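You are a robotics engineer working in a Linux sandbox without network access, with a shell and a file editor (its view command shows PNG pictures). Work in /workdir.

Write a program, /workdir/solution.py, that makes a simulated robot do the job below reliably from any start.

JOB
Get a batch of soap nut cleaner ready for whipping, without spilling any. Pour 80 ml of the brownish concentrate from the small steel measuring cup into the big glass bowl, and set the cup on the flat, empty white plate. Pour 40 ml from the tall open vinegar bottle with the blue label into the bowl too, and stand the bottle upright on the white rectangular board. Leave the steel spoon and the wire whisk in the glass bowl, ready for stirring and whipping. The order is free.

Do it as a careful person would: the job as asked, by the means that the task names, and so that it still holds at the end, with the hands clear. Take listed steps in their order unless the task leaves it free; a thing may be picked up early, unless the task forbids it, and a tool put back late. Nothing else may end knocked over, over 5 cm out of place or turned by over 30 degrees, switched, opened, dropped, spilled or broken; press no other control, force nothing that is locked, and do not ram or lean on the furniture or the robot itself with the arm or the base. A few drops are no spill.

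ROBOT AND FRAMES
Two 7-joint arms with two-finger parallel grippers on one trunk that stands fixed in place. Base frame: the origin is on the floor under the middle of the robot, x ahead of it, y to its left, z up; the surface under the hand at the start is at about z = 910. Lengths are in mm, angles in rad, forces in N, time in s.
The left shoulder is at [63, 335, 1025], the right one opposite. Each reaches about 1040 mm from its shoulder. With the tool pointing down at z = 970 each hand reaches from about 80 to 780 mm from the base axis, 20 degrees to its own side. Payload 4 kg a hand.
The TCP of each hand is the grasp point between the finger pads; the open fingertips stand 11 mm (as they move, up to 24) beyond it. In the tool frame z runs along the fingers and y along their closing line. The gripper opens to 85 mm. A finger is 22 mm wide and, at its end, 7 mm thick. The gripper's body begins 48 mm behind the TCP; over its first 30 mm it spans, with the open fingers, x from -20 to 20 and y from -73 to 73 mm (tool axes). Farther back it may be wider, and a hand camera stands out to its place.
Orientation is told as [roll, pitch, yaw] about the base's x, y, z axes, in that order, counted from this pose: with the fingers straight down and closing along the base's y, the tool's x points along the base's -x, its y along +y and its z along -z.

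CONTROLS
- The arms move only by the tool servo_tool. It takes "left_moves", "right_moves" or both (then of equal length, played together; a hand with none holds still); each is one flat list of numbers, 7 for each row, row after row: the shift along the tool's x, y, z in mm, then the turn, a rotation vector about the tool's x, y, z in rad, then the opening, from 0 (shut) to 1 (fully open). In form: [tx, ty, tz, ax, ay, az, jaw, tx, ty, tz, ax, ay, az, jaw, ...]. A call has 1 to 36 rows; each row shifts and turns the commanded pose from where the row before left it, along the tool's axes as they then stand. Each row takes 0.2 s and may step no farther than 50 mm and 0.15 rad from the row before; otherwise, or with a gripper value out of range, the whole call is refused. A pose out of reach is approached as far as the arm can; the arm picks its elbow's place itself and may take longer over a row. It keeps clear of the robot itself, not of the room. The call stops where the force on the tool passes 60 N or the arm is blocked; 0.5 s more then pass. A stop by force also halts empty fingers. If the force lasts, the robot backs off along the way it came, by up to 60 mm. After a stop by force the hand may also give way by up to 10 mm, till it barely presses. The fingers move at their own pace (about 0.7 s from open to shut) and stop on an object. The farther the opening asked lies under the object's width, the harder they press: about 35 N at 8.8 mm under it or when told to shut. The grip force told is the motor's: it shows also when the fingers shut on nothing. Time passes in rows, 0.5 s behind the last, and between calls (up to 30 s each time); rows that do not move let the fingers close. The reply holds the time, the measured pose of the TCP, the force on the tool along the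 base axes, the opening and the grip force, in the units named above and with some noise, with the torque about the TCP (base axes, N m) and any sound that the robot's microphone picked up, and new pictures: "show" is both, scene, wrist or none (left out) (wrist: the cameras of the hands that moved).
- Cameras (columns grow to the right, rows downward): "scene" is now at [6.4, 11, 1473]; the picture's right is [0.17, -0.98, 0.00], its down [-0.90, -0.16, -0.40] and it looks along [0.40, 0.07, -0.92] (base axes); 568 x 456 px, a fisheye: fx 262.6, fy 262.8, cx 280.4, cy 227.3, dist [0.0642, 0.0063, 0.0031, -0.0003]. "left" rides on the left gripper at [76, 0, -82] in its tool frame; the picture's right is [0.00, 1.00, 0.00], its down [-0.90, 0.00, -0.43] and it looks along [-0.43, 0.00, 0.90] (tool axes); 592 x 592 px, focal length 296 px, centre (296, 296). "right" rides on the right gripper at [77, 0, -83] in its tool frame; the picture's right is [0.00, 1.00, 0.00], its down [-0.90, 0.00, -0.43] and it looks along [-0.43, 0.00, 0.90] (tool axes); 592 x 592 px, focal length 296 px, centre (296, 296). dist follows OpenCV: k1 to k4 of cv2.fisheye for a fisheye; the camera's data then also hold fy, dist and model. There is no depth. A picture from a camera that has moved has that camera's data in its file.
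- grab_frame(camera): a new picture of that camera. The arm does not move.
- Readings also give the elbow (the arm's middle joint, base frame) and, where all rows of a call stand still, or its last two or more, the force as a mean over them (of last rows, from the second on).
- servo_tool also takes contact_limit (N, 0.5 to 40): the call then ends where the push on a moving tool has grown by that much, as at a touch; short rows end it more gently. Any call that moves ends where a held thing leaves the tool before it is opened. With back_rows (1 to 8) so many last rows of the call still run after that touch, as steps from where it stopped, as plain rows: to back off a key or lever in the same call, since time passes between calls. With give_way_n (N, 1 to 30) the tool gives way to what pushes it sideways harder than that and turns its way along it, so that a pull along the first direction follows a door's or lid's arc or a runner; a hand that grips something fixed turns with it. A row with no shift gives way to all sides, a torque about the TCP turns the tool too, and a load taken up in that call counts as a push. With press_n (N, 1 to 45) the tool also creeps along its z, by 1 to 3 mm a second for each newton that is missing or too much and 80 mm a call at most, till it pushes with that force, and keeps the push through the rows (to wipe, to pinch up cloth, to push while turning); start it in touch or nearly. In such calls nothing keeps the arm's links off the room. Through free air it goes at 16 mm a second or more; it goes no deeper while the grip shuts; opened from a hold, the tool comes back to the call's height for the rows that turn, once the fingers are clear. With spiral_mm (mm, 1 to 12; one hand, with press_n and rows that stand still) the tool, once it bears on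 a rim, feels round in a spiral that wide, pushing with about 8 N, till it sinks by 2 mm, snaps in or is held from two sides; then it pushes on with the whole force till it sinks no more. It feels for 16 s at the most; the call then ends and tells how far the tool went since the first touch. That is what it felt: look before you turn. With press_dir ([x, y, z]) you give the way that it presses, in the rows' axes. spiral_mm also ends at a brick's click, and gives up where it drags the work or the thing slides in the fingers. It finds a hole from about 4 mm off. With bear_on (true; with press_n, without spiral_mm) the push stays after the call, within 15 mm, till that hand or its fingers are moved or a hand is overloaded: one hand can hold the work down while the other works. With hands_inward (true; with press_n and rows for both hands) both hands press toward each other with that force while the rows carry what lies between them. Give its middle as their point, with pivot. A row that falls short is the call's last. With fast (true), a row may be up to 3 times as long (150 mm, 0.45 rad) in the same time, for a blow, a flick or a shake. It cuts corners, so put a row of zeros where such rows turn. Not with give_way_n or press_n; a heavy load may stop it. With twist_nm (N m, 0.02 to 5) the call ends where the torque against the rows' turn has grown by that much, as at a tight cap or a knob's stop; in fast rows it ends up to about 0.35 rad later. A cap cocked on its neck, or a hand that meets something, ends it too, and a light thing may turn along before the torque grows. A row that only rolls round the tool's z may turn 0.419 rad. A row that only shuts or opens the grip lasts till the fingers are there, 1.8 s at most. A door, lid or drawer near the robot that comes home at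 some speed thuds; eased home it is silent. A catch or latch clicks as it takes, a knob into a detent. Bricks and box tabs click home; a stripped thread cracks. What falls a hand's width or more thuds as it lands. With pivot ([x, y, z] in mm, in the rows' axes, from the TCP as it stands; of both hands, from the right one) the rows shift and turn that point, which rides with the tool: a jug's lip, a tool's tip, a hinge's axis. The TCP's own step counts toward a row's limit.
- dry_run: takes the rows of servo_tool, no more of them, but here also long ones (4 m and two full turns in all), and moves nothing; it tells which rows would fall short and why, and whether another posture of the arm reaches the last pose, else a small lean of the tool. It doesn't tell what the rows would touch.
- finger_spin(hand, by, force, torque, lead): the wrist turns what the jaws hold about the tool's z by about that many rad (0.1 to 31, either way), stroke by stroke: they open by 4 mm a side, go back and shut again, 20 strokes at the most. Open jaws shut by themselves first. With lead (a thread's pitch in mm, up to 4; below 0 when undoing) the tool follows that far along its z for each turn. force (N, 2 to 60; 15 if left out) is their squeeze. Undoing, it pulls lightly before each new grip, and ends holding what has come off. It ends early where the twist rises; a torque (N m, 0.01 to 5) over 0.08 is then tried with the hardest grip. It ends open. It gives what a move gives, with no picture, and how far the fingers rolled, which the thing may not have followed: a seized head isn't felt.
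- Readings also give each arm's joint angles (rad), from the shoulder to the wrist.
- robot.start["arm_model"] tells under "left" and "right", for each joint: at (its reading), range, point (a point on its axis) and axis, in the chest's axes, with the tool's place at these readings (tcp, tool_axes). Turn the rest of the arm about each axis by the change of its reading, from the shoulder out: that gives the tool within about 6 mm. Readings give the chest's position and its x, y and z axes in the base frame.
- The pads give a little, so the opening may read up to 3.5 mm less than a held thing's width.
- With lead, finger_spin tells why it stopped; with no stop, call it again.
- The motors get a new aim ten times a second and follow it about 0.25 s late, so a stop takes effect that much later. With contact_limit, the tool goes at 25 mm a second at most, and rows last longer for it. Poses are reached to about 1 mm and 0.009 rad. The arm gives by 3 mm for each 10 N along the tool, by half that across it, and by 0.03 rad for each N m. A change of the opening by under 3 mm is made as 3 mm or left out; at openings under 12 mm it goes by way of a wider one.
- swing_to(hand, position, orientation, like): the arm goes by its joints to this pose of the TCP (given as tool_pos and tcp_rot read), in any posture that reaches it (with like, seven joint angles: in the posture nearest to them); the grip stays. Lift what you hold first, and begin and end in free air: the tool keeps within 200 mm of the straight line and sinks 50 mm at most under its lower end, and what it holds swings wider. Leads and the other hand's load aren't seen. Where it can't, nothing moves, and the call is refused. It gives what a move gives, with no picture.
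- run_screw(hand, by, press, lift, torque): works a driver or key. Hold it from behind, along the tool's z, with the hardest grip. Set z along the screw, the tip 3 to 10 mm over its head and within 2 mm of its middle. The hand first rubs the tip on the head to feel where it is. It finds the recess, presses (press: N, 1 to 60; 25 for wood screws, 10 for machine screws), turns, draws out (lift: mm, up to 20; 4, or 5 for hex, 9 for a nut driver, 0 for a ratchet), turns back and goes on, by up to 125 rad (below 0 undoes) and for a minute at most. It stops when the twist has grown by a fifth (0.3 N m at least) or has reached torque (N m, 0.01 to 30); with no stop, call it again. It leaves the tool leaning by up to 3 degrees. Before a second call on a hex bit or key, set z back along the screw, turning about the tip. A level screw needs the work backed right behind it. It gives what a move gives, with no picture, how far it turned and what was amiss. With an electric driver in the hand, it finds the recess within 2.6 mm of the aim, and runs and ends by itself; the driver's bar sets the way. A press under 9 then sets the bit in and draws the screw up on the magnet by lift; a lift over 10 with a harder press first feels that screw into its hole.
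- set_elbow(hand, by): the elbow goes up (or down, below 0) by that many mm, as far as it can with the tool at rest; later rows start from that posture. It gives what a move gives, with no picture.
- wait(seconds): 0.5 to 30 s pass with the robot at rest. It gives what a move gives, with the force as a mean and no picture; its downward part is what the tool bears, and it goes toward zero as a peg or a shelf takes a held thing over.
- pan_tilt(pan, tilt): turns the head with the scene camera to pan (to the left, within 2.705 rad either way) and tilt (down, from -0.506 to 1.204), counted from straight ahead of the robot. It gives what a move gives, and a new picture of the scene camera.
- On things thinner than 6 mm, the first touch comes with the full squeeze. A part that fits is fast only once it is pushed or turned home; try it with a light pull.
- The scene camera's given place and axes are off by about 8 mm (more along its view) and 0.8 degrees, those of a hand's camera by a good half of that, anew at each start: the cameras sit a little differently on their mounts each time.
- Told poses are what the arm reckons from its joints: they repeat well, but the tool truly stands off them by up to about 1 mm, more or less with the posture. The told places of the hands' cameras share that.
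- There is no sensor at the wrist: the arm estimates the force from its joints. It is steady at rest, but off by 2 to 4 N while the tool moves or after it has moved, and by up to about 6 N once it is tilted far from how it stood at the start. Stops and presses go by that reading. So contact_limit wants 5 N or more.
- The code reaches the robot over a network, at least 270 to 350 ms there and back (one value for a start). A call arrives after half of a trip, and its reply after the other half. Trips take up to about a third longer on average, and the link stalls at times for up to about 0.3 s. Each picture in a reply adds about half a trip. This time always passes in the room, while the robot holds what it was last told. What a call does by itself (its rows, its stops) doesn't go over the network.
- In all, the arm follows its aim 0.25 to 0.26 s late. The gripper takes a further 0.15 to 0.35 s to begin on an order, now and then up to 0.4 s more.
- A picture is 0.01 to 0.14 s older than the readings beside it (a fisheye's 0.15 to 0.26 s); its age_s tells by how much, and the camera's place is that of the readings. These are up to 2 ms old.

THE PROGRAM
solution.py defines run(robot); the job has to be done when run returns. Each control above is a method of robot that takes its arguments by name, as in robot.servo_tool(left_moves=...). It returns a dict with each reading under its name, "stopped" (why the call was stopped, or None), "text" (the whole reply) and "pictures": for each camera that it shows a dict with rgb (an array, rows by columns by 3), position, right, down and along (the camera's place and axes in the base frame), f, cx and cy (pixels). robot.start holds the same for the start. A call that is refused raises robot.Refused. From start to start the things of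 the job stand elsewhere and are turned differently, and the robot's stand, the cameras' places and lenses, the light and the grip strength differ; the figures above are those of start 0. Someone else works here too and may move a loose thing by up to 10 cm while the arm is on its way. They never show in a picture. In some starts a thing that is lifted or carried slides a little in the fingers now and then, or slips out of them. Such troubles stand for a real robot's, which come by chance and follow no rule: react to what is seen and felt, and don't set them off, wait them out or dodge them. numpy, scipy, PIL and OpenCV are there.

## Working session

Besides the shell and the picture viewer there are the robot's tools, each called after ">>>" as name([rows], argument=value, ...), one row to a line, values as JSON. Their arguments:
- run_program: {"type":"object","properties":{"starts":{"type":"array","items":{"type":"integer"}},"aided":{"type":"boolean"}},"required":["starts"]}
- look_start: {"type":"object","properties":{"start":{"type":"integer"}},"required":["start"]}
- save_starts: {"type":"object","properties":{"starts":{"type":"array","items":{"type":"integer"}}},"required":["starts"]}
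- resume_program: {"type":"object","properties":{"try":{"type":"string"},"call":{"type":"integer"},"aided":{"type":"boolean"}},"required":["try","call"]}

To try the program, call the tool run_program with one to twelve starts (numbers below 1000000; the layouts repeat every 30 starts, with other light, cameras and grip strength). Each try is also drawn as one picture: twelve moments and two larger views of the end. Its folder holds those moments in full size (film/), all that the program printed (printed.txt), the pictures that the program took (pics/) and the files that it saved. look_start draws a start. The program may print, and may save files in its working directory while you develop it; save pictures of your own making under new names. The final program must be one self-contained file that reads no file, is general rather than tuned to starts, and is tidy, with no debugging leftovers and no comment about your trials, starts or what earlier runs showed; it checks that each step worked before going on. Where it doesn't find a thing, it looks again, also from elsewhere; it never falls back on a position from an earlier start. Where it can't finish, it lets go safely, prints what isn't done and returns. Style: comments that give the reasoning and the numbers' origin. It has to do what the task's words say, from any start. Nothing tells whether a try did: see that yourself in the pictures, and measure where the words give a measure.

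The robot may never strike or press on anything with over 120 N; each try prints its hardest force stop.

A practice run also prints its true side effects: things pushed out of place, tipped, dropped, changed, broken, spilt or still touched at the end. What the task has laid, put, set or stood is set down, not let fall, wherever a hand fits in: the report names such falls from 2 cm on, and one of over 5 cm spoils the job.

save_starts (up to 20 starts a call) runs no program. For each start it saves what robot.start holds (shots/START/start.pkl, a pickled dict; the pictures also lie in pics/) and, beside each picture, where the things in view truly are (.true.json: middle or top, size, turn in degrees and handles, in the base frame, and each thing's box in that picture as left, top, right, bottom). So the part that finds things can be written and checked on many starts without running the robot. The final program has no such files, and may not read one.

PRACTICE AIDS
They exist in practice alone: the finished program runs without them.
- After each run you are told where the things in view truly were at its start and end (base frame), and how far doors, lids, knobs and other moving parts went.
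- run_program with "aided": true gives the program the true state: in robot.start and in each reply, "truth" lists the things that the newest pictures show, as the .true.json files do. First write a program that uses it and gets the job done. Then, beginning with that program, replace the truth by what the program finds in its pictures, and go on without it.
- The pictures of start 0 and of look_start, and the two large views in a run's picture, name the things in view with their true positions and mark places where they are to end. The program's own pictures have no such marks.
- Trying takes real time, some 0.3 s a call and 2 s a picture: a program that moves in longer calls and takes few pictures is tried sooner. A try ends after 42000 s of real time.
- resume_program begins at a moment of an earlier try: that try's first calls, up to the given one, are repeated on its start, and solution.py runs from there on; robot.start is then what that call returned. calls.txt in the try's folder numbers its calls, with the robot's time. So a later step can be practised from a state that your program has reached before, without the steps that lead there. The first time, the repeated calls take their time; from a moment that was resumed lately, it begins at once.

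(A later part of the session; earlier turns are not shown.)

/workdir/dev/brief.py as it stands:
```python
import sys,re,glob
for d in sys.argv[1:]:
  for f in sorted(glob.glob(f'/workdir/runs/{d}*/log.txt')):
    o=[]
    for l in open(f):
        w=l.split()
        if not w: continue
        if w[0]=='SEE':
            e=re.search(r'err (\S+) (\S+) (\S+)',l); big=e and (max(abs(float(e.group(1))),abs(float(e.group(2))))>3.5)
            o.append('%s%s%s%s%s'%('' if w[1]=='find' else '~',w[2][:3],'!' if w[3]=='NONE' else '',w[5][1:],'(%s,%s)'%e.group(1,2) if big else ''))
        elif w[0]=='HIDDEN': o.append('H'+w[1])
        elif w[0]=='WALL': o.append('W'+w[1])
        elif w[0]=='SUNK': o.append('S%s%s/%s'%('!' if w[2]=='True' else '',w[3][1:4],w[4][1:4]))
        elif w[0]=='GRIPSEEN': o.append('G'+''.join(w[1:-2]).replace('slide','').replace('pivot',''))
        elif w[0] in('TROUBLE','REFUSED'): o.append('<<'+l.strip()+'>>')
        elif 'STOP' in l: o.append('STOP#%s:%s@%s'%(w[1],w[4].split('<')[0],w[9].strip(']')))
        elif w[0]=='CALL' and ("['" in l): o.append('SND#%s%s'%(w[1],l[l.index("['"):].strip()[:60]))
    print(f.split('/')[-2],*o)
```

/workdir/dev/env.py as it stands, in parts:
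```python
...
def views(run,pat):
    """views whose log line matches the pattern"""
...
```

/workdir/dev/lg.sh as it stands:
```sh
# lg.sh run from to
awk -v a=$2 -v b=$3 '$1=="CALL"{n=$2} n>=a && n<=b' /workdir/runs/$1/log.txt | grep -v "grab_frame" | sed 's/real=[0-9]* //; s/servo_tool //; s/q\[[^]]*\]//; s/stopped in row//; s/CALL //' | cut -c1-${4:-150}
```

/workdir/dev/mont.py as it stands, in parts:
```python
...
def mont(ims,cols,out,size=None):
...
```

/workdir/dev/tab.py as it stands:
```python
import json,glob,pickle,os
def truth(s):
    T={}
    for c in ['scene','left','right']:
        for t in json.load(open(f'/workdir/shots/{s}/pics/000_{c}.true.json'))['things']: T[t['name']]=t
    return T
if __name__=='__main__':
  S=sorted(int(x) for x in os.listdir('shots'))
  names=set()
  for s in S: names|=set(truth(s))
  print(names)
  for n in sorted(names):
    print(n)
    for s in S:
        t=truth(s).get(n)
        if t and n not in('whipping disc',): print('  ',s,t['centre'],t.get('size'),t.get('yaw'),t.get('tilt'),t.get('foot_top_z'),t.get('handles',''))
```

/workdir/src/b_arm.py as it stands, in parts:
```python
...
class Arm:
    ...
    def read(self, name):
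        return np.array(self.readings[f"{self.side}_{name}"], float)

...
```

>>> run_program(starts=[6,13,15,18,25,28], aided=true)

```text
start 6: the program ran to its end; ended at 532 s after 358 calls; force stops 0; side effects: none; picture: runs/012_start6/film.png
truly, at the start (base frame, mm): measuring cup middle [400.0, -142.0, 936.0], turned -90.0 degrees; glass bowl middle [685.0, 100.0, 970.0], turned -90.0 degrees; side plate middle [400.0, -280.0, 920.0], turned -90.0 degrees; vinegar bottle middle [359.0, 72.0, 1026.0], turned -58.0 degrees; white board middle [685.0, 100.0, 914.0], turned -88.0 degrees; spoon middle [391.0, 374.0, 919.0], turned 89.0 degrees; whisk middle [330.0, 280.0, 937.0], turned -90.0 degrees; whipping disc middle [547.0, -143.0, 942.0], turned to -0.0 degrees (shut 0.0, open 360.0); blender foot middle [624.0, -143.0, 941.0], turned -90.0 degrees; lid middle [470.0, 450.0, 919.0], turned -90.0 degrees
truly, at the end (base frame, mm): measuring cup middle [385.0, -312.0, 942.0], turned -120.0 degrees; glass bowl middle [685.0, 100.0, 970.0], turned -90.0 degrees; side plate middle [400.0, -280.0, 920.0], turned -90.0 degrees; vinegar bottle middle [583.0, -39.0, 1034.0], turned -70.0 degrees; white board middle [685.0, 100.0, 914.0], turned -88.0 degrees; spoon middle [707.0, 107.0, 972.0], turned -147.0 degrees; whisk middle [686.0, 149.0, 1011.0], turned -115.0 degrees; lid middle [470.0, 450.0, 919.0], turned -90.0 degrees; soap nut middle [591.0, -415.0, 923.0], turned -90.0 degrees; soap nut middle [601.0, -441.0, 922.0], turned -90.0 degrees; soap nut middle [603.0, -402.0, 923.0], turned -90.0 degrees
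truly, parts that move: whipping disc turns from 0 (shut) to 360 (open) degrees: -0 at the start, -0 to -0 on the way, -0 at the end; top drawer slides from 0 (shut) to 635 (open) mm: 0 at the start, 0 to 0 on the way, 0 at the end; blender high speed button slides from 0 (shut) to 3 (open) mm: -0 at the start, -0 to -0 on the way, -0 at the end; blender low speed button slides from 0 (shut) to 3 (open) mm: -0 at the start, -0 to -0 on the way, -0 at the end; spray bottle trigger turns from 0 (shut) to 20 (open) degrees: -0 at the start, -0 to -0 on the way, -0 at the end; second drawer slides from 0 (shut) to 635 (open) mm: 0 at the start, 0 to 0 on the way, 0 at the end
Poured 79 ml from the cup.
Poured 39 ml from the bottle.

start 13: the program ran to its end; ended at 504 s after 327 calls; force stops 0; side effects: none; picture: runs/012_start13/film.png
truly, at the start (base frame, mm): measuring cup middle [400.0, -142.0, 936.0], turned -90.0 degrees; glass bowl middle [685.0, 100.0, 970.0], turned -90.0 degrees; side plate middle [365.0, -478.0, 920.0], turned -169.0 degrees; vinegar bottle middle [365.0, 36.0, 1026.0], turned 154.0 degrees; white board middle [685.0, 100.0, 914.0], turned -88.0 degrees; spoon middle [417.0, 219.0, 919.0], turned -97.0 degrees; whisk middle [330.0, 280.0, 937.0], turned -90.0 degrees; whipping disc middle [547.0, -143.0, 942.0], turned to -0.0 degrees (shut 0.0, open 360.0); blender foot middle [624.0, -143.0, 941.0], turned -90.0 degrees
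truly, at the end (base frame, mm): measuring cup middle [328.0, -498.0, 942.0], turned -150.0 degrees; glass bowl middle [685.0, 100.0, 970.0], turned -90.0 degrees; side plate middle [365.0, -478.0, 920.0], turned -169.0 degrees; vinegar bottle middle [579.0, -40.0, 1034.0], turned 139.0 degrees; white board middle [685.0, 100.0, 914.0], turned -88.0 degrees; spoon middle [704.0, 111.0, 972.0], turned -151.0 degrees; whisk middle [685.0, 148.0, 1012.0], turned -116.0 degrees; lid middle [470.0, 450.0, 919.0], turned -90.0 degrees; soap nut middle [591.0, -415.0, 923.0], turned -90.0 degrees; soap nut middle [601.0, -441.0, 922.0], turned -90.0 degrees; soap nut middle [603.0, -402.0, 923.0], turned -90.0 degrees
truly, parts that move: whipping disc turns from 0 (shut) to 360 (open) degrees: -0 at the start, -0 to -0 on the way, -0 at the end; top drawer slides from 0 (shut) to 635 (open) mm: 0 at the start, 0 to 0 on the way, 0 at the end; blender high speed button slides from 0 (shut) to 3 (open) mm: -0 at the start, -0 to -0 on the way, -0 at the end; blender low speed button slides from 0 (shut) to 3 (open) mm: -0 at the start, -0 to -0 on the way, -0 at the end; kitchen scale tare button slides from 0 (shut) to 2 (open) mm: -0 at the start, -0 to -0 on the way, -0 at the end; spray bottle trigger turns from 0 (shut) to 20 (open) degrees: -0 at the start, -0 to -0 on the way, -0 at the end; second drawer slides from 0 (shut) to 635 (open) mm: 0 at the start, 0 to 0 on the way, 0 at the end
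Poured 79 ml from the cup.
Poured 39 ml from the bottle.

start 15: the program ran to its end; ended at 531 s after 339 calls; force stops 0; side effects: none; picture: runs/012_start15/film.png
truly, at the start (base frame, mm): measuring cup middle [300.0, -142.0, 936.0], turned -90.0 degrees; glass bowl middle [585.0, 100.0, 970.0], turned -90.0 degrees; side plate middle [312.0, -341.0, 920.0], turned 88.0 degrees; vinegar bottle middle [264.0, 85.0, 1026.0], turned -84.0 degrees; white board middle [585.0, 100.0, 914.0], turned -88.0 degrees; spoon middle [395.0, 247.0, 919.0], turned -91.0 degrees; whisk middle [264.0, 327.0, 937.0], turned 93.0 degrees; whipping disc middle [447.0, -143.0, 942.0], turned to -0.0 degrees (shut 0.0, open 360.0); blender foot middle [524.0, -143.0, 941.0], turned -90.0 degrees; lid middle [370.0, 450.0, 919.0], turned -90.0 degrees
truly, at the end (base frame, mm): measuring cup middle [291.0, -378.0, 942.0], turned -119.0 degrees; glass bowl middle [585.0, 100.0, 970.0], turned -90.0 degrees; side plate middle [312.0, -341.0, 920.0], turned 88.0 degrees; vinegar bottle middle [483.0, -37.0, 1034.0], turned -119.0 degrees; white board middle [585.0, 100.0, 914.0], turned -88.0 degrees; spoon middle [629.0, 95.0, 983.0], turned 178.0 degrees; whisk middle [592.0, 148.0, 1010.0], turned -112.0 degrees; lid middle [370.0, 450.0, 919.0], turned -90.0 degrees; soap nut middle [491.0, -415.0, 923.0], turned -90.0 degrees; soap nut middle [501.0, -441.0, 922.0], turned -90.0 degrees; soap nut middle [503.0, -402.0, 923.0], turned -90.0 degrees; soap nut middle [511.0, -423.0, 923.0], turned -90.0 degrees; soap nut middle [525.0, -400.0, 923.0], turned -90.0 degrees; soap nut middle [526.0, -448.0, 922.0], turned -90.0 degrees; soap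 nut dish middle [530.0, -410.0, 925.0], turned -90.0 degrees; soap nut middle [536.0, -413.0, 923.0], turned -90.0 degrees
truly, parts that move: whipping disc turns from 0 (shut) to 360 (open) degrees: -0 at the start, -0 to -0 on the way, -0 at the end; top drawer slides from 0 (shut) to 635 (open) mm: 0 at the start, 0 to 0 on the way, 0 at the end; blender high speed button slides from 0 (shut) to 3 (open) mm: -0 at the start, -0 to -0 on the way, -0 at the end; blender low speed button slides from 0 (shut) to 3 (open) mm: -0 at the start, -0 to -0 on the way, -0 at the end; kitchen scale tare button slides from 0 (shut) to 2 (open) mm: -0 at the start, -0 to -0 on the way, -0 at the end; spray bottle trigger turns from 0 (shut) to 20 (open) degrees: -0 at the start, -0 to -0 on the way, -0 at the end; second drawer slides from 0 (shut) to 635 (open) mm: 0 at the start, 0 to 0 on the way, 0 at the end
Poured 79 ml from the cup.
Poured 39 ml from the bottle.

start 18: the program ran to its end; ended at 541 s after 351 calls; force stops 0; side effects: none; picture: runs/012_start18/film.png
truly, at the start (base frame, mm): measuring cup middle [350.0, -142.0, 936.0], turned -90.0 degrees; glass bowl middle [635.0, 100.0, 970.0], turned -90.0 degrees; side plate middle [337.0, -464.0, 920.0], turned 5.0 degrees; vinegar bottle middle [289.0, 15.0, 1026.0], turned 130.0 degrees; white board middle [635.0, 100.0, 914.0], turned -88.0 degrees; spoon middle [424.0, 212.0, 919.0], turned -94.0 degrees; whisk middle [281.0, 378.0, 937.0], turned -83.0 degrees; whipping disc middle [497.0, -143.0, 942.0], turned to -0.0 degrees (shut 0.0, open 360.0); blender foot middle [574.0, -143.0, 941.0], turned -90.0 degrees; lid middle [420.0, 450.0, 919.0], turned -90.0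 degrees
truly, at the end (base frame, mm): measuring cup middle [303.0, -486.0, 942.0], turned -149.0 degrees; glass bowl middle [635.0, 100.0, 970.0], turned -90.0 degrees; side plate middle [337.0, -464.0, 920.0], turned 5.0 degrees; vinegar bottle middle [532.0, -42.0, 1034.0], turned 95.0 degrees; white board middle [635.0, 100.0, 914.0], turned -88.0 degrees; spoon middle [688.0, 97.0, 985.0], turned 180.0 degrees; whisk middle [644.0, 146.0, 1009.0], turned -109.0 degrees; lid middle [420.0, 450.0, 919.0], turned -90.0 degrees; soap nut middle [541.0, -415.0, 923.0], turned -90.0 degrees; soap nut middle [551.0, -441.0, 922.0], turned -90.0 degrees; soap nut middle [553.0, -402.0, 923.0], turned -90.0 degrees; soap nut middle [561.0, -423.0, 923.0], turned -90.0 degrees; soap nut middle [575.0, -400.0, 923.0], turned -90.0 degrees; soap nut middle [576.0, -448.0, 922.0], turned -90.0 degrees; soap nut dish middle [580.0, -410.0, 925.0], turned -90.0 degrees; soap nut middle [586.0, -413.0, 923.0], turned -90.0 degrees
truly, parts that move: whipping disc turns from 0 (shut) to 360 (open) degrees: -0 at the start, -0 to -0 on the way, -0 at the end; top drawer slides from 0 (shut) to 635 (open) mm: 0 at the start, 0 to 0 on the way, 0 at the end; blender high speed button slides from 0 (shut) to 3 (open) mm: -0 at the start, -0 to -0 on the way, -0 at the end; blender low speed button slides from 0 (shut) to 3 (open) mm: -0 at the start, -0 to -0 on the way, -0 at the end; kitchen scale tare button slides from 0 (shut) to 2 (open) mm: -0 at the start, -0 to -0 on the way, -0 at the end; spray bottle trigger turns from 0 (shut) to 20 (open) degrees: -0 at the start, -0 to -0 on the way, -0 at the end; second drawer slides from 0 (shut) to 635 (open) mm: 0 at the start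, 0 to 0 on the way, 0 at the end
Poured 79 ml from the cup.
Poured 43 ml from the bottle.

start 25: the program ran to its end; ended at 525 s after 339 calls; force stops 0; side effects: none; picture: runs/012_start25/film.png
truly, at the start (base frame, mm): measuring cup middle [350.0, -142.0, 936.0], turned -90.0 degrees; glass bowl middle [635.0, 100.0, 970.0], turned -90.0 degrees; side plate middle [355.0, -375.0, 920.0], turned -100.0 degrees; vinegar bottle middle [285.0, 12.0, 1026.0], turned 38.0 degrees; white board middle [635.0, 100.0, 914.0], turned -88.0 degrees; spoon middle [380.0, 313.0, 919.0], turned -84.0 degrees; whisk middle [277.0, 225.0, 937.0], turned -102.0 degrees; whipping disc middle [497.0, -143.0, 942.0], turned to -0.0 degrees (shut 0.0, open 360.0); blender foot middle [574.0, -143.0, 941.0], turned -90.0 degrees; lid middle [420.0, 450.0, 919.0], turned -90.0 degrees
truly, at the end (base frame, mm): measuring cup middle [330.0, -406.0, 942.0], turned -130.0 degrees; glass bowl middle [635.0, 100.0, 970.0], turned -90.0 degrees; side plate middle [355.0, -375.0, 920.0], turned -100.0 degrees; vinegar bottle middle [530.0, -40.0, 1034.0], turned 4.0 degrees; white board middle [635.0, 100.0, 914.0], turned -88.0 degrees; spoon middle [675.0, 104.0, 981.0], turned 176.0 degrees; whisk middle [643.0, 146.0, 1009.0], turned -109.0 degrees; lid middle [420.0, 450.0, 919.0], turned -90.0 degrees; soap nut middle [541.0, -415.0, 923.0], turned -90.0 degrees; soap nut middle [551.0, -441.0, 922.0], turned -90.0 degrees; soap nut middle [553.0, -402.0, 923.0], turned -90.0 degrees; soap nut middle [561.0, -423.0, 923.0], turned -90.0 degrees; soap nut middle [575.0, -400.0, 923.0], turned -90.0 degrees; soap nut middle [576.0, -448.0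, 922.0], turned -90.0 degrees; soap nut dish middle [580.0, -410.0, 925.0], turned -90.0 degrees; soap nut middle [586.0, -413.0, 923.0], turned -90.0 degrees
truly, parts that move: whipping disc turns from 0 (shut) to 360 (open) degrees: -0 at the start, -0 to -0 on the way, -0 at the end; top drawer slides from 0 (shut) to 635 (open) mm: 0 at the start, 0 to 0 on the way, 0 at the end; blender high speed button slides from 0 (shut) to 3 (open) mm: -0 at the start, -0 to -0 on the way, -0 at the end; blender low speed button slides from 0 (shut) to 3 (open) mm: -0 at the start, -0 to -0 on the way, -0 at the end; spray bottle trigger turns from 0 (shut) to 20 (open) degrees: -0 at the start, -0 to -0 on the way, -0 at the end; second drawer slides from 0 (shut) to 635 (open) mm: 0 at the start, 0 to 0 on the way, 0 at the end
Poured 80 ml from the cup.
Poured 39 ml from the bottle.

start 28: the program ran to its end; ended at 527 s after 360 calls; force stops 0; side effects: none; picture: runs/012_start28/film.png
truly, at the start (base frame, mm): measuring cup middle [400.0, -92.0, 936.0], turned -90.0 degrees; glass bowl middle [685.0, 150.0, 970.0], turned -90.0 degrees; side plate middle [406.0, -412.0, 920.0], turned 91.0 degrees; vinegar bottle middle [453.0, 263.0, 1026.0], turned 27.0 degrees; white board middle [685.0, 150.0, 914.0], turned -88.0 degrees; spoon middle [433.0, 340.0, 919.0], turned 0.0 degrees; whisk middle [330.0, 330.0, 937.0], turned -90.0 degrees; whipping disc middle [547.0, -93.0, 942.0], turned to -0.0 degrees (shut 0.0, open 360.0); blender foot middle [624.0, -93.0, 941.0], turned -90.0 degrees; lid middle [470.0, 500.0, 919.0], turned -90.0 degrees
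truly, at the end (base frame, mm): measuring cup middle [374.0, -433.0, 942.0], turned -150.0 degrees; glass bowl middle [685.0, 150.0, 970.0], turned -90.0 degrees; side plate middle [406.0, -412.0, 920.0], turned 91.0 degrees; vinegar bottle middle [583.0, 11.0, 1034.0], turned -3.0 degrees; white board middle [685.0, 150.0, 914.0], turned -88.0 degrees; spoon middle [714.0, 176.0, 978.0], turned 175.0 degrees; whisk middle [690.0, 199.0, 1010.0], turned -111.0 degrees; lid middle [470.0, 500.0, 919.0], turned -90.0 degrees; soap nut middle [591.0, -365.0, 923.0], turned -90.0 degrees; soap nut middle [601.0, -391.0, 922.0], turned -90.0 degrees
truly, parts that move: whipping disc turns from 0 (shut) to 360 (open) degrees: -0 at the start, -0 to -0 on the way, -0 at the end; top drawer slides from 0 (shut) to 635 (open) mm: 0 at the start, 0 to 0 on the way, 0 at the end; blender high speed button slides from 0 (shut) to 3 (open) mm: -0 at the start, -0 to -0 on the way, -0 at the end; blender low speed button slides from 0 (shut) to 3 (open) mm: -0 at the start, -0 to -0 on the way, -0 at the end; kitchen scale tare button slides from 0 (shut) to 2 (open) mm: -0 at the start, -0 to -0 on the way, -0 at the end; spray bottle trigger turns from 0 (shut) to 20 (open) degrees: -0 at the start, -0 to -0 on the way, -0 at the end; second drawer slides from 0 (shut) to 635 (open) mm: 0 at the start, 0 to 0 on the way, 0 at the end
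Poured 81 ml from the cup.
Poured 39 ml from the bottle.
```

```bash
cd /workdir && python dev/brief.py 012 && cat dev/k4.py && python dev/k4.py 012
```

```text
012_start13 W-750 bot.78 cup.79 pla.91 boa.73 spo.55 whi.35(-4.5,-0.8) cup.74 ~cup.79 ~cup.76 S.78/.80 S.78/.79 bot.66 pla.65 STOP#145:do_cup@957.9 pla.65 cup.55 bot.69 ~bot.79 ~bot.79 ~bot.77 ~bot.82 S.00/.00 S.00/.00 boa.71 GTrue[0.0.1.][-0.-1.0.] bot.70 H0 spo.72 ~spo.71 ~spo.73 H910 H721 whi.50 ~whi.66(4.5,-2.4) ~whi.55 H1445
012_start15 W-760 bot.81 cup.73 pla.78 boa.62 spo.63 whi.41(-4.9,-1.9) cup.71 ~cup.75 ~cup.73 S.76/.79 S.76/.78 bot.85 pla.71 pla.72 cup.54 bot.85 ~bot.79 ~bot.81 ~bot.79 ~bot.76 S.00/.00 S.00/.00 boa.72 GTrue[0.0.0.][-0.1.0.] bot.78 H0 spo.57 ~spo.76 ~spo.77(3.8,-0.5) H385 H401 whi.45(5.1,-2.5) ~whi.62(4.2,0.7) ~whi.71(5.4,-0.0) H2192
012_start18 W-750 bot.77 cup.68 pla.97 boa.69 spo.65 whi.42 cup.75 ~cup.80 ~cup.85 S.76/.79 S.76/.79 bot.51 pla.71 pla.71 cup.57 bot.68 ~bot.67 ~bot.69 ~bot.66 ~bot.63 S.00/.00 S.00/.00 boa.73 GTrue[0.0.0.][0.0.0.] bot.73 H0 spo.65 ~spo.73 ~spo.73 H348 H319 whi.48 ~whi.59(5.1,-0.2) ~whi.72(6.3,-1.7) H1516
012_start25 W-750 bot.66 cup.71 pla.91 boa.66 spo.57 whi.38(-2.6,-4.0) cup.71 ~cup.72 ~cup.78 S.72/.74 S.72/.73 bot.52 pla.72 pla.69 cup.53 bot.79 ~bot.73 ~bot.73 ~bot.74 ~bot.77 S.00/.00 S.00/.00 boa.75 GTrue[0.0.0.][0.0.0.] bot.76 H0 spo.57(-3.6,-0.7) ~spo.72 ~spo.71 H499 H507 whi.50(-0.6,-3.7) ~whi.70(4.9,-4.3) ~whi.71(6.2,-2.5) H1993
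012_start28 W-700 bot.71 cup.85 pla.98 boa.63 spo.48 whi.41(-11.2,-1.0) cup.71 ~cup.84 ~cup.84 S.81/.73 S.81/.80 bot.63(-5.5,-7.6) pla.70 STOP#154:do_cup@975.8 STOP#156:do_cup@975.3 pla.67 cup.56 bot.75 ~bot.72 ~bot.71 ~bot.68 ~bot.69 S.00/.00 S.00/.00 boa.72 GTrue[0.0.-1.][0.0.0.] bot.72 H0 spo.80 ~spo.78 ~spo.73 H882 H849 whi.51 ~whi.66(4.3,0.1) ~whi.74(5.3,0.1) H2157
012_start6 W-760 bot.78 cup.76 pla.91 boa.70 spo.59 whi.38(-13.5,-1.3) cup.70 ~cup.77 ~cup.83 S.84/.86 S.84/.86 bot.77 pla.75 pla.75 cup.58 bot.85 ~bot.75 ~bot.70(4.4,-1.9) ~bot.72 ~bot.70 S.00/.00 S.00/.00 boa.76 GTrue[0.0.5.][0.-2.-0.] bot.78 H0 spo.67 ~spo.75 ~spo.67 H911 H936 whi.51 whi.50(-6.0,-1.1) ~whi.65(4.5,-1.4) ~whi.56(-5.0,-0.6) H2740
import glob,re,numpy as np,pickle
from scipy.optimize import least_squares
S={'cup':[],'bottle':[]}
for f in sorted(glob.glob('/workdir/runs/01[01]*/log.txt')):
    seq=[]
    for l in open(f):
        w=l.split()
        if w and w[0]=='VOL' and w[2]!='None':
            if w[-1]!='-1': seq.append((float(w[1]),float(w[2]),float(w[-1])))
            elif seq:
                if seq[0][2] in(12,60): S['cup' if seq[0][2]==12 else 'bottle'].append((f.split('/')[-2],np.array(seq),float(w[2])))
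                seq=[]
pickle.dump(S,open('/workdir/v/seq.pkl','wb'))
for n,a,e in S['bottle']:
    v=a[:,1]-a[:3,1].mean(); i=np.argmax(v>1.5)-1
    print(n,'dt %.2f'%np.diff(a[:,0]).mean(),' '.join('%.0f@%.1f'%x for x in zip(v[i:],a[i:,2])),'-> %.1f'%(e-a[:3,1].mean()))
010_start1 dt 1.87 1@89.6 3@90.3 5@91.0 14@91.7 23@91.8 35@91.5 39@91.3 -> 38.3
010_start10 dt 1.72 1@88.2 2@88.9 6@89.6 12@90.3 24@90.4 32@90.1 31@90.0 39@89.8 -> 39.5
010_start19 dt 1.76 1@89.6 3@90.3 6@91.0 11@91.6 19@91.9 29@91.6 32@91.3 35@91.2 38@91.0 37@90.9 37@90.8 37@91.0 36@91.3 38@91.5 38@91.8 41@92.0 -> 39.7
010_start20 dt 1.78 1@90.3 2@91.0 7@91.7 13@92.4 17@92.6 25@92.2 26@92.0 26@91.7 29@91.5 28@91.7 29@91.9 31@92.3 31@92.7 34@92.9 38@93.0 41@92.8 -> 39.9
010_start5 dt 1.61 1@88.2 3@88.9 5@89.6 15@90.3 28@90.2 36@90.0 -> 38.0
010_start8 dt 1.63 1@88.9 5@89.6 13@90.3 21@90.3 28@89.9 33@89.7 31@89.6 32@89.4 35@89.5 35@89.7 35@89.6 38@89.7 39@89.8 -> 37.2
011_start12 dt 1.69 -0@88.9 3@89.6 6@90.3 10@91.0 24@91.4 26@91.1 33@90.9 32@90.7 34@90.6 35@90.4 35@90.6 36@90.6 36@90.9 36@91.1 39@91.4 40@91.5 -> 42.5
011_start29 dt 1.70 1@88.9 5@89.6 6@90.3 18@90.9 22@90.6 33@90.3 35@90.1 35@90.0 38@89.9 38@89.9 37@89.9 38@90.1 39@90.3 39@90.5 -> 39.1
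011_start3 dt 1.59 1@90.3 3@91.0 9@91.7 18@92.1 20@91.7 24@91.4 25@91.2 27@91.0 27@90.9 27@91.1 28@91.5 28@92.0 34@92.4 37@92.2 39@92.1 -> 41.2
011_start30 dt 1.56 0@90.3 2@91.0 4@91.7 14@92.4 20@92.4 24@92.1 29@91.8 30@91.6 30@91.4 30@91.3 31@91.7 32@92.1 32@92.2 34@92.4 35@92.6 38@92.7 40@92.6 -> 40.5
011_start4 dt 1.75 1@88.9 4@89.6 9@90.3 17@90.7 27@90.5 31@90.2 34@90.0 35@89.9 37@89.7 36@89.6 36@89.8 36@90.1 37@90.3 37@90.6 39@90.8 43@91.0 -> 42.9
011_start7 dt 1.81 0@88.2 2@88.9 4@89.6 7@90.3 19@90.9 32@90.6 37@90.4 -> 37.8
```

View /workdir/runs/012_start18/film.png

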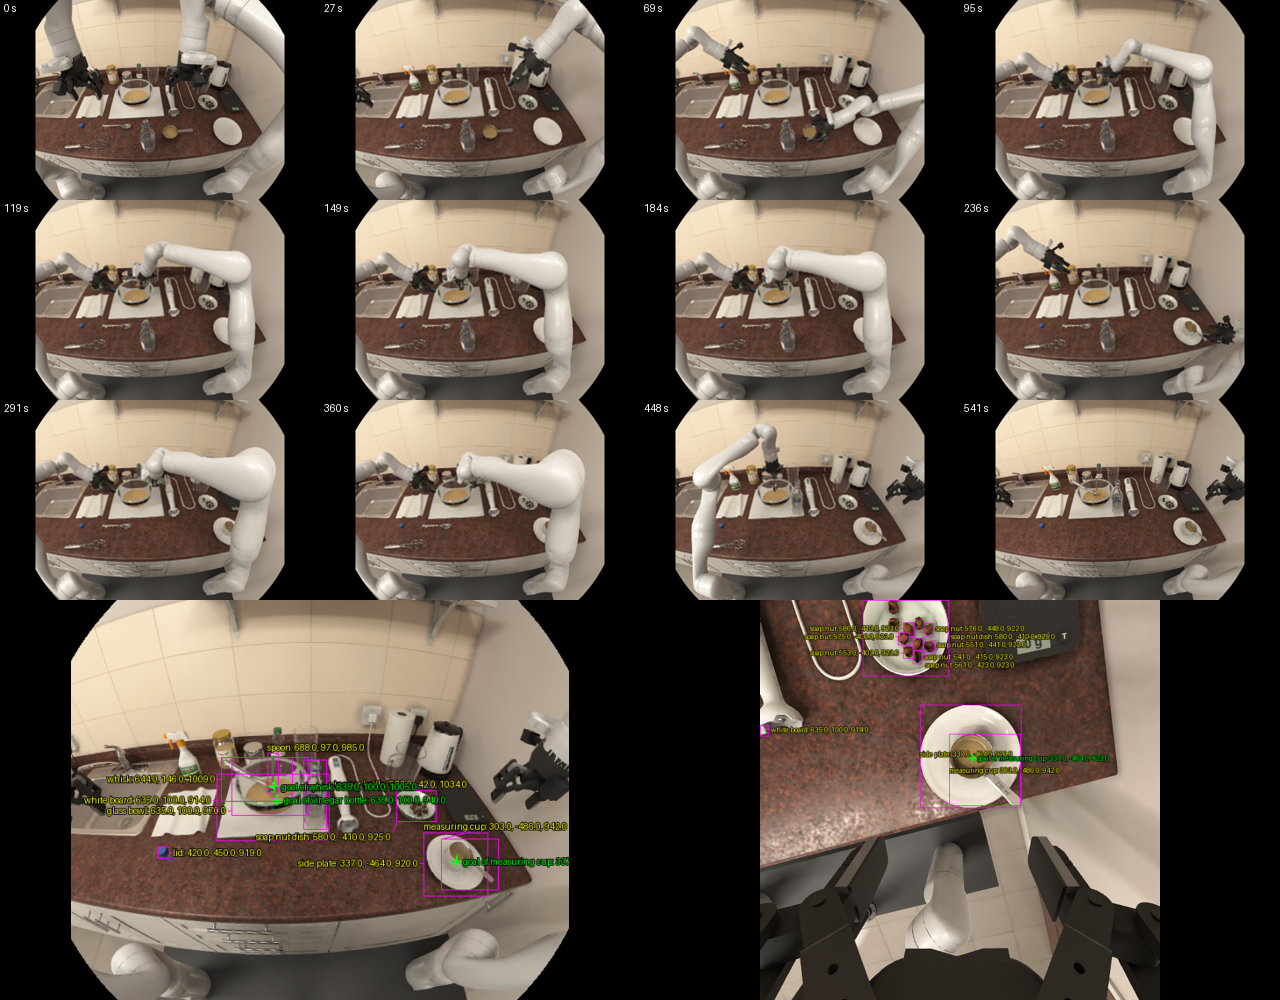

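```bash
cd /workdir && sed -i 's/01\[01\]\*/%s*/; s#log.txt.)):#log.txt'"'"'%__import__("sys").argv[1])):#' dev/k4.py && python dev/k4.py 012; grep -n "measuring cup\|SUNK cup" runs/012_start28/log.txt | cut -c1-110 | awk 'NR<12 || NR%4==0' | head -40; bash dev/lg.sh 012_start28 146 164
```

```text
012_start13 dt 1.55 1@88.5 2@89.0 4@89.5 10@90.0 19@90.2 29@90.0 35@89.9 -> 32.9
012_start15 dt 1.77 1@88.5 2@89.0 7@89.5 10@89.9 15@90.1 17@90.0 21@90.0 27@89.8 26@89.7 27@89.6 27@89.5 26@89.8 27@90.1 29@90.3 34@90.6 33@90.5 36@90.4 40@90.3 -> 39.4
012_start18 dt 1.66 1@80.2 2@82.0 -0@83.3 0@84.2 -0@85.1 1@85.8 0@86.5 -0@87.0 -0@87.5 1@88.0 2@88.5 3@89.0 6@89.5 8@90.0 15@90.4 24@90.4 24@90.2 26@90.1 27@89.9 30@90.1 30@90.0 32@89.9 31@89.8 31@90.0 31@90.2 34@90.4 34@90.5 35@90.4 36@90.3 36@90.3 38@90.3 37@90.3 38@90.4 39@90.5 43@90.5 -> 42.5
012_start25 dt 1.67 1@89.0 2@89.5 5@90.0 9@90.5 14@90.8 23@90.7 26@90.6 28@90.4 31@90.3 34@90.2 33@90.1 33@90.0 34@90.2 34@90.4 35@90.5 36@90.5 37@90.5 38@90.5 39@90.4 39@90.4 -> 38.4
012_start28 dt 1.55 1@89.0 2@89.5 9@90.0 13@90.4 13@90.2 18@90.1 20@90.1 23@90.2 24@90.0 27@90.0 28@89.9 30@89.9 31@89.8 30@89.7 33@89.8 34@89.8 34@89.7 35@89.6 34@89.7 33@89.9 35@90.1 34@90.3 36@90.5 38@90.4 37@90.4 39@90.3 40@90.3 40@90.3 -> 40.6
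012_start6 dt 1.55 -0@91.5 2@92.0 2@92.5 8@93.0 13@93.3 15@93.3 15@93.1 17@93.3 19@93.6 25@93.9 25@93.7 34@93.6 34@93.5 35@93.4 36@93.3 37@93.3 38@93.3 38@93.3 39@93.3 39@93.4 39@93.4 39@93.5 40@93.6 -> 39.5
1:  TRUE 0 measuring cup [400.0, -92.0, 936.0] -90.0 0 [910.0, 962.0]
49:  TRUE 18 measuring cup [400.0, -92.0, 936.0] -89.0 0 [910.0, 962.0]
52:  TRUE 19 measuring cup [401.0, -92.0, 936.0] -90.0 0 [910.0, 962.0]
55:  TRUE 21 measuring cup [401.0, -90.0, 963.0] -90.0 0 [936.0, 989.0]
57:  TRUE 22 measuring cup [400.0, -90.0, 963.0] -90.0 0 [936.0, 989.0]
58:  SUNK cup False 0.811 0.737
60:  TRUE 23 measuring cup [400.0, -90.0, 1075.0] -90.0 3 [1045.0, 1104.0]
62:  TRUE 24 measuring cup [400.0, -90.0, 1074.0] -90.0 3 [1045.0, 1104.0]
63:  SUNK cup False 0.811 0.808
72:  TRUE 29 measuring cup [715.0, 54.0, 1058.0] -106.0 2 [1028.0, 1087.0]
74:  TRUE 30 measuring cup [714.0, 54.0, 1058.0] -106.0 2 [1028.0, 1087.0]
77:  TRUE 31 measuring cup [715.0, 54.0, 1049.0] -106.0 11 [1009.0, 1088.0]
93:  TRUE 39 measuring cup [715.0, 53.0, 1047.0] -106.0 17 [1000.0, 1094.0]
105:  TRUE 44 measuring cup [716.0, 51.0, 1046.0] -108.0 24 [990.0, 1103.0]
119:  TRUE 51 measuring cup [715.0, 52.0, 1046.0] -109.0 31 [982.0, 1111.0]
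131:  TRUE 56 measuring cup [715.0, 53.0, 1050.0] -111.0 38 [979.0, 1121.0]
148:  TRUE 65 measuring cup [714.0, 54.0, 1051.0] -113.0 42 [977.0, 1126.0]
160:  TRUE 70 measuring cup [714.0, 53.0, 1050.0] -112.0 41 [977.0, 1123.0]
173:  TRUE 76 measuring cup [714.0, 54.0, 1055.0] -114.0 45 [978.0, 1132.0]
186:  TRUE 82 measuring cup [714.0, 55.0, 1054.0] -114.0 46 [977.0, 1131.0]
196:  TRUE 86 measuring cup [712.0, 56.0, 1059.0] -116.0 49 [980.0, 1138.0]
207:  TRUE 91 measuring cup [712.0, 58.0, 1064.0] -118.0 53 [983.0, 1145.0]
219:  TRUE 96 measuring cup [712.0, 56.0, 1061.0] -116.0 51 [981.0, 1141.0]
230:  TRUE 101 measuring cup [712.0, 58.0, 1064.0] -118.0 54 [983.0, 1146.0]
243:  TRUE 107 measuring cup [711.0, 59.0, 1066.0] -119.0 55 [984.0, 1149.0]
255:  TRUE 112 measuring cup [711.0, 59.0, 1067.0] -119.0 56 [984.0, 1150.0]
268:  TRUE 118 measuring cup [711.0, 60.0, 1069.0] -120.0 58 [986.0, 1153.0]
284:  TRUE 126 measuring cup [710.0, 61.0, 1071.0] -121.0 59 [987.0, 1155.0]
300:  TRUE 134 measuring cup [710.0, 61.0, 1071.0] -121.0 60 [987.0, 1156.0]
314:  TRUE 141 measuring cup [712.0, 57.0, 1061.0] -117.0 51 [981.0, 1141.0]
330:  TRUE 150 measuring cup [373.0, -433.0, 969.0] -150.0 2 [939.0, 998.0]
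342:  TRUE 157 measuring cup [373.0, -433.0, 945.0] -150.0 1 [917.0, 972.0]
146 t=183.9 reach<watch_bowl left [641.4 273.1 1211.3]  F[-0.4 -0.5 0.7] gap 85.1  
  VOL 183.9 380.2 r0.07 [685.6 149.8 950.9] tilt -1
148 t=185.9 do_cup set_elbow right [726.0 95.1 1092.6]  F[-1.0 -0.9 2.0] gap 78.1  
  TRUE 148 measuring cup [714.0, 54.0, 1058.0] -105.0 2 [1029.0, 1087.0]
149 t=194.1 carry<hover right [410.0 -411.8 1003.1]  F[-0.2 -1.4 -0.4] gap 78.1  
  TRUE 149 measuring cup [373.0, -433.0, 968.0] -150.0 2 [939.0, 998.0]
150 t=196.1 reach<watch left [630.5 273.8 1238.3]  F[-1.4 -0.4 1.0] gap 85.1  
  TRUE 150 measuring cup [373.0, -433.0, 969.0] -150.0 2 [939.0, 998.0]
151 t=199.9 reach<watch swing_to left [384.6 -155.2 1238.1]  F[-1.4 -1.1 1.2] gap 85.1  
152 t=200.9 reach<watch left [384.8 -154.8 1235.1]  F[-0.7 -0.1 0.1] gap 85.1  
  SEE find plate ok fit 0.70 other 0.00 [ 406.8 -411.7  910. ] -2.6 err 0.3 -0.8 0.0 pic 76
154 t=205.5 do_cup right [411.7 -411.2 975.8]  F[-0.7 -1.3 2.3] gap 78.1 STOP  16 (right hand): the force on the tool changed by as much as was asked;
  TRUE 154 measuring cup [374.0, -433.0, 942.0] -150.0 1 [914.0, 970.0]
155 t=206.5 do_cup right [410.6 -411.4 977.5]  F[-0.2 -1.4 1.2] gap 78.1  
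  TRUE 155 measuring cup [373.0, -433.0, 944.0] -150.0 1 [915.0, 972.0]
156 t=208.1 do_cup right [411.0 -411.3 975.3]  F[-1.0 -1.6 1.4] gap 78.1 STOP  4 (right hand): the force on the tool changed by as much as was asked; 
  TRUE 156 measuring cup [373.0, -433.0, 942.0] -150.0 1 [915.0, 969.0]
157 t=209.1 do_cup right [410.5 -411.4 977.7]  F[-0.1 -2.2 -0.1] gap 78.1  
  TRUE 157 measuring cup [373.0, -433.0, 945.0] -150.0 1 [917.0, 972.0]
  SEE find plate ok fit 0.67 other 0.00 [ 407.5 -410.7  910. ] 0.3 err 1.3 -1.5 0.0 pic 77
159 t=211.5 release<leave right [410.5 -411.4 977.6]  F[-0.3 -2.5 1.0] gap 85.1  
  TRUE 159 measuring cup [374.0, -433.0, 942.0] -150.0 0 [916.0, 968.0]
160 t=214.1 leave<do_cup right [330.6 -455.0 1032.6]  F[-0.7 -0.6 1.4] gap 85.1  
  SEE find cup ok fit 0.56 other 0.44 [ 411.2 -410.9  916. ] 30.6 err -0.3 0.6 0.6 pic 78
162 t=220.5 reach<watch_bowl swing_to left [631.2 272.0 1237.7]  F[0.6 -1.0 1.5] gap 85.1  
163 t=221.5 reach<watch_bowl left [641.0 272.0 1210.3]  F[-1.4 -2.2 0.9] gap 85.1  
  VOL 221.5 381.6 r0.06 [685.6 149.7 951. ] tilt -1
```

```bash
cd /workdir && cat dev/env.py dev/mont.py; for d in runs/01[012]_*; do echo -n "$d: "; grep -B3 "SUNK cup" $d/log.txt | grep -o "PIC [0-9]*\|SUNK cup.*" | tr '\n' ' '; echo; done; ls runs/012_start28/pics | head -30
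```

```text
import sys,pickle,time,glob,re; sys.path.insert(0,'/workdir/dev')
from ld import *
from tab import truth
for _f in sorted(glob.glob('/workdir/src/*.py')): exec(compile(open(_f).read(),_f,'exec'))
def load7(s,cache=True):
    """views of run 7 by tag, fully calibrated"""
    cams={k:Camera(None,k) for k in('left','right')}; D={}
    fs=[(k,'start',0,f'{rundir((7,s))}/pics/000_{k}') for k in cams]+[t for t in tagged((7,s)) if t[0]!='scene']
    cf=f'/workdir/v/mount7_{s}.pkl'; have=cache and os.path.exists(cf)
    for k,tag,t,f in fs:
        v=View(pic(f),cams[k].mount); v.file=f; v.side=k; D.setdefault(tag,[]).append(v)
        if not have and tag in('start','survey','cup','bottle','spoon','whisk'):
            t0=time.time(); cams[k].learn_from(v); print(s,k,tag,cams[k].mount[:3],np.degrees(cams[k].mount[3:]),[len(p[1]) for p in cams[k].pairs],'%.1fs'%(time.time()-t0))
    if have:
        for k,m in pickle.load(open(cf,'rb')).items(): cams[k].mount[:]=m
    else: pickle.dump({k:c.mount for k,c in cams.items()},open(cf,'wb'))
    return D
def mounts(run):
    M={}
    for l in open(rundir(run)+'/log.txt'):
        if 'MOUNT' in l: M[l.split()[1]]=np.array(eval(l[l.index('['):l.index(']')+1]))
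    return M
def views(run,pat):
    """views whose log line matches the pattern"""
    M=mounts(run); P=pics(run); out=[]
    for l in open(rundir(run)+'/log.txt'):
        m=re.search(r'grab_frame (\w+) PIC (\d+)',l)
        if m and re.search(pat,l):
            v=View(pic(P[int(m.group(2))]),M[m.group(1)]); v.file=P[int(m.group(2))]+'.png'; v.call=int(l.split()[1]); out.append(v)
    return out
import cv2,numpy as np,sys
def mont(ims,cols,out,size=None):
    ims=[cv2.imread(i) if isinstance(i,str) else i for i in ims]
    if size: ims=[cv2.resize(i,size,interpolation=cv2.INTER_AREA if size[0]<i.shape[1] else cv2.INTER_CUBIC) for i in ims]
    h=max(i.shape[0] for i in ims); w=max(i.shape[1] for i in ims)
    rows=(len(ims)+cols-1)//cols
    M=np.zeros((rows*h,cols*w,3),np.uint8)
    for k,i in enumerate(ims):
        if i.ndim==2: i=cv2.cvtColor(i,cv2.COLOR_GRAY2BGR)
        M[k//cols*h:k//cols*h+i.shape[0],k%cols*w:k%cols*w+i.shape[1]]=i
    cv2.imwrite(out,M)
if __name__=='__main__':
    mont(sys.argv[3:],int(sys.argv[2]),sys.argv[1])
runs/010_start1: PIC 12 SUNK cup False 0.659 0.669 PIC 13 SUNK cup False 0.659 0.670 
runs/010_start10: PIC 12 SUNK cup False 0.609 0.624 PIC 13 SUNK cup False 0.609 0.625 
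runs/010_start19: PIC 12 SUNK cup False 0.702 0.706 PIC 13 SUNK cup False 0.702 0.707 
runs/010_start20: PIC 12 SUNK cup False 0.617 0.629 PIC 13 SUNK cup False 0.617 0.642 
runs/010_start5: PIC 12 SUNK cup False 0.682 0.696 PIC 13 SUNK cup False 0.682 0.698 
runs/010_start8: PIC 12 SUNK cup False 0.668 0.676 PIC 13 SUNK cup False 0.668 0.679 
runs/011_start12: PIC 11 SUNK cup False 0.672 0.699 PIC 12 SUNK cup False 0.672 0.693 PIC 16 SUNK cup False 0.631 0.632 PIC 17 SUNK cup False 0.631 0.628 PIC 33 SUNK cup False 0.702 0.699 PIC 34 SUNK cup False 0.702 0.714 PIC 139 SUNK cup False 0.662 0.658 PIC 140 SUNK cup False 0.662 0.676 PIC 144 SUNK cup False 0.618 0.612 PIC 145 SUNK cup False 0.618 0.609 
runs/011_start29: PIC 11 SUNK cup False 0.718 0.720 PIC 12 SUNK cup False 0.718 0.717 PIC 16 SUNK cup False 0.733 0.730 PIC 17 SUNK cup False 0.733 0.722 PIC 33 SUNK cup False 0.736 0.745 PIC 34 SUNK cup False 0.736 0.746 PIC 137 SUNK cup False 0.711 0.709 PIC 138 SUNK cup False 0.711 0.708 PIC 142 SUNK cup False 0.685 0.688 PIC 143 SUNK cup False 0.685 0.685 
runs/011_start3: PIC 11 SUNK cup False 0.725 0.736 PIC 12 SUNK cup False 0.725 0.738 PIC 16 SUNK cup False 0.703 0.704 PIC 17 SUNK cup False 0.703 0.705 PIC 33 SUNK cup False 0.738 0.740 PIC 34 SUNK cup False 0.738 0.745 PIC 147 SUNK cup False 0.738 0.727 PIC 148 SUNK cup False 0.738 0.723 
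runs/011_start30: PIC 11 SUNK cup False 0.669 0.695 PIC 12 SUNK cup False 0.669 0.696 PIC 16 SUNK cup True 0.684 0.544 PIC 19 SUNK cup False 0.694 0.691 PIC 20 SUNK cup False 0.694 0.688 PIC 36 SUNK cup False 0.673 0.688 PIC 37 SUNK cup False 0.673 0.690 PIC 143 SUNK cup False 0.676 0.670 PIC 144 SUNK cup False 0.676 0.670 
runs/011_start4: PIC 11 SUNK cup False 0.696 0.712 PIC 12 SUNK cup False 0.696 0.710 PIC 16 SUNK cup False 0.700 0.701 PIC 17 SUNK cup False 0.700 0.689 PIC 33 SUNK cup False 0.693 0.704 PIC 34 SUNK cup False 0.693 0.706 PIC 137 SUNK cup False 0.675 0.673 PIC 138 SUNK cup False 0.675 0.669 PIC 142 SUNK cup False 0.633 0.636 PIC 143 SUNK cup False 0.633 0.631 
runs/011_start7: PIC 11 SUNK cup False 0.723 0.657 PIC 12 SUNK cup False 0.723 0.737 PIC 16 SUNK cup True 0.736 0.529 PIC 19 SUNK cup True 0.657 0.487 PIC 22 SUNK cup False 0.705 0.687 PIC 23 SUNK cup True 0.705 0.438 
runs/012_start13: PIC 12 SUNK cup False 0.782 0.800 PIC 13 SUNK cup False 0.782 0.799 
runs/012_start15: PIC 12 SUNK cup False 0.762 0.792 PIC 13 SUNK cup False 0.762 0.785 
runs/012_start18: PIC 12 SUNK cup False 0.765 0.794 PIC 13 SUNK cup False 0.765 0.794 
runs/012_start25: PIC 12 SUNK cup False 0.720 0.743 PIC 13 SUNK cup False 0.720 0.730 
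runs/012_start28: PIC 12 SUNK cup False 0.811 0.737 PIC 13 SUNK cup False 0.811 0.808 
runs/012_start6: PIC 12 SUNK cup False 0.842 0.861 PIC 13 SUNK cup False 0.842 0.860 
000_left.json
000_left.png
000_right.json
000_right.png
000_scene.json
000_scene.png
003_right.json
003_right.png
006_left.json
006_left.png
009_left.json
009_left.png
011_right.json
011_right.png
015_left.json
015_left.png
019_right.json
019_right.png
022_right.json
022_right.png
024_right.json
024_right.png
027_right.json
027_right.png
029_right.json
029_right.png
032_right.json
032_right.png
033_right.json
033_right.png
```

```bash
cd /workdir && cat > dev/s3.py <<'EOF'
exec(open('/workdir/dev/env.py').read())
from mont import mont
ims=[]
for run in ((12,28),(12,6)):
    V=[v for v in views(run,r'(lift|rises_to)\S* grab_frame right')][:3]
    print([v.file for v in V])
    ims+=[v.file for v in V]
mont(ims,3,'/workdir/v/s3.png',(440,440))
EOF
python dev/s3.py
```

```text
['/workdir/runs/012_start28/pics/027_right.png', '/workdir/runs/012_start28/pics/029_right.png', '/workdir/runs/012_start28/pics/032_right.png']
['/workdir/runs/012_start6/pics/027_right.png', '/workdir/runs/012_start6/pics/029_right.png', '/workdir/runs/012_start6/pics/032_right.png']
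```

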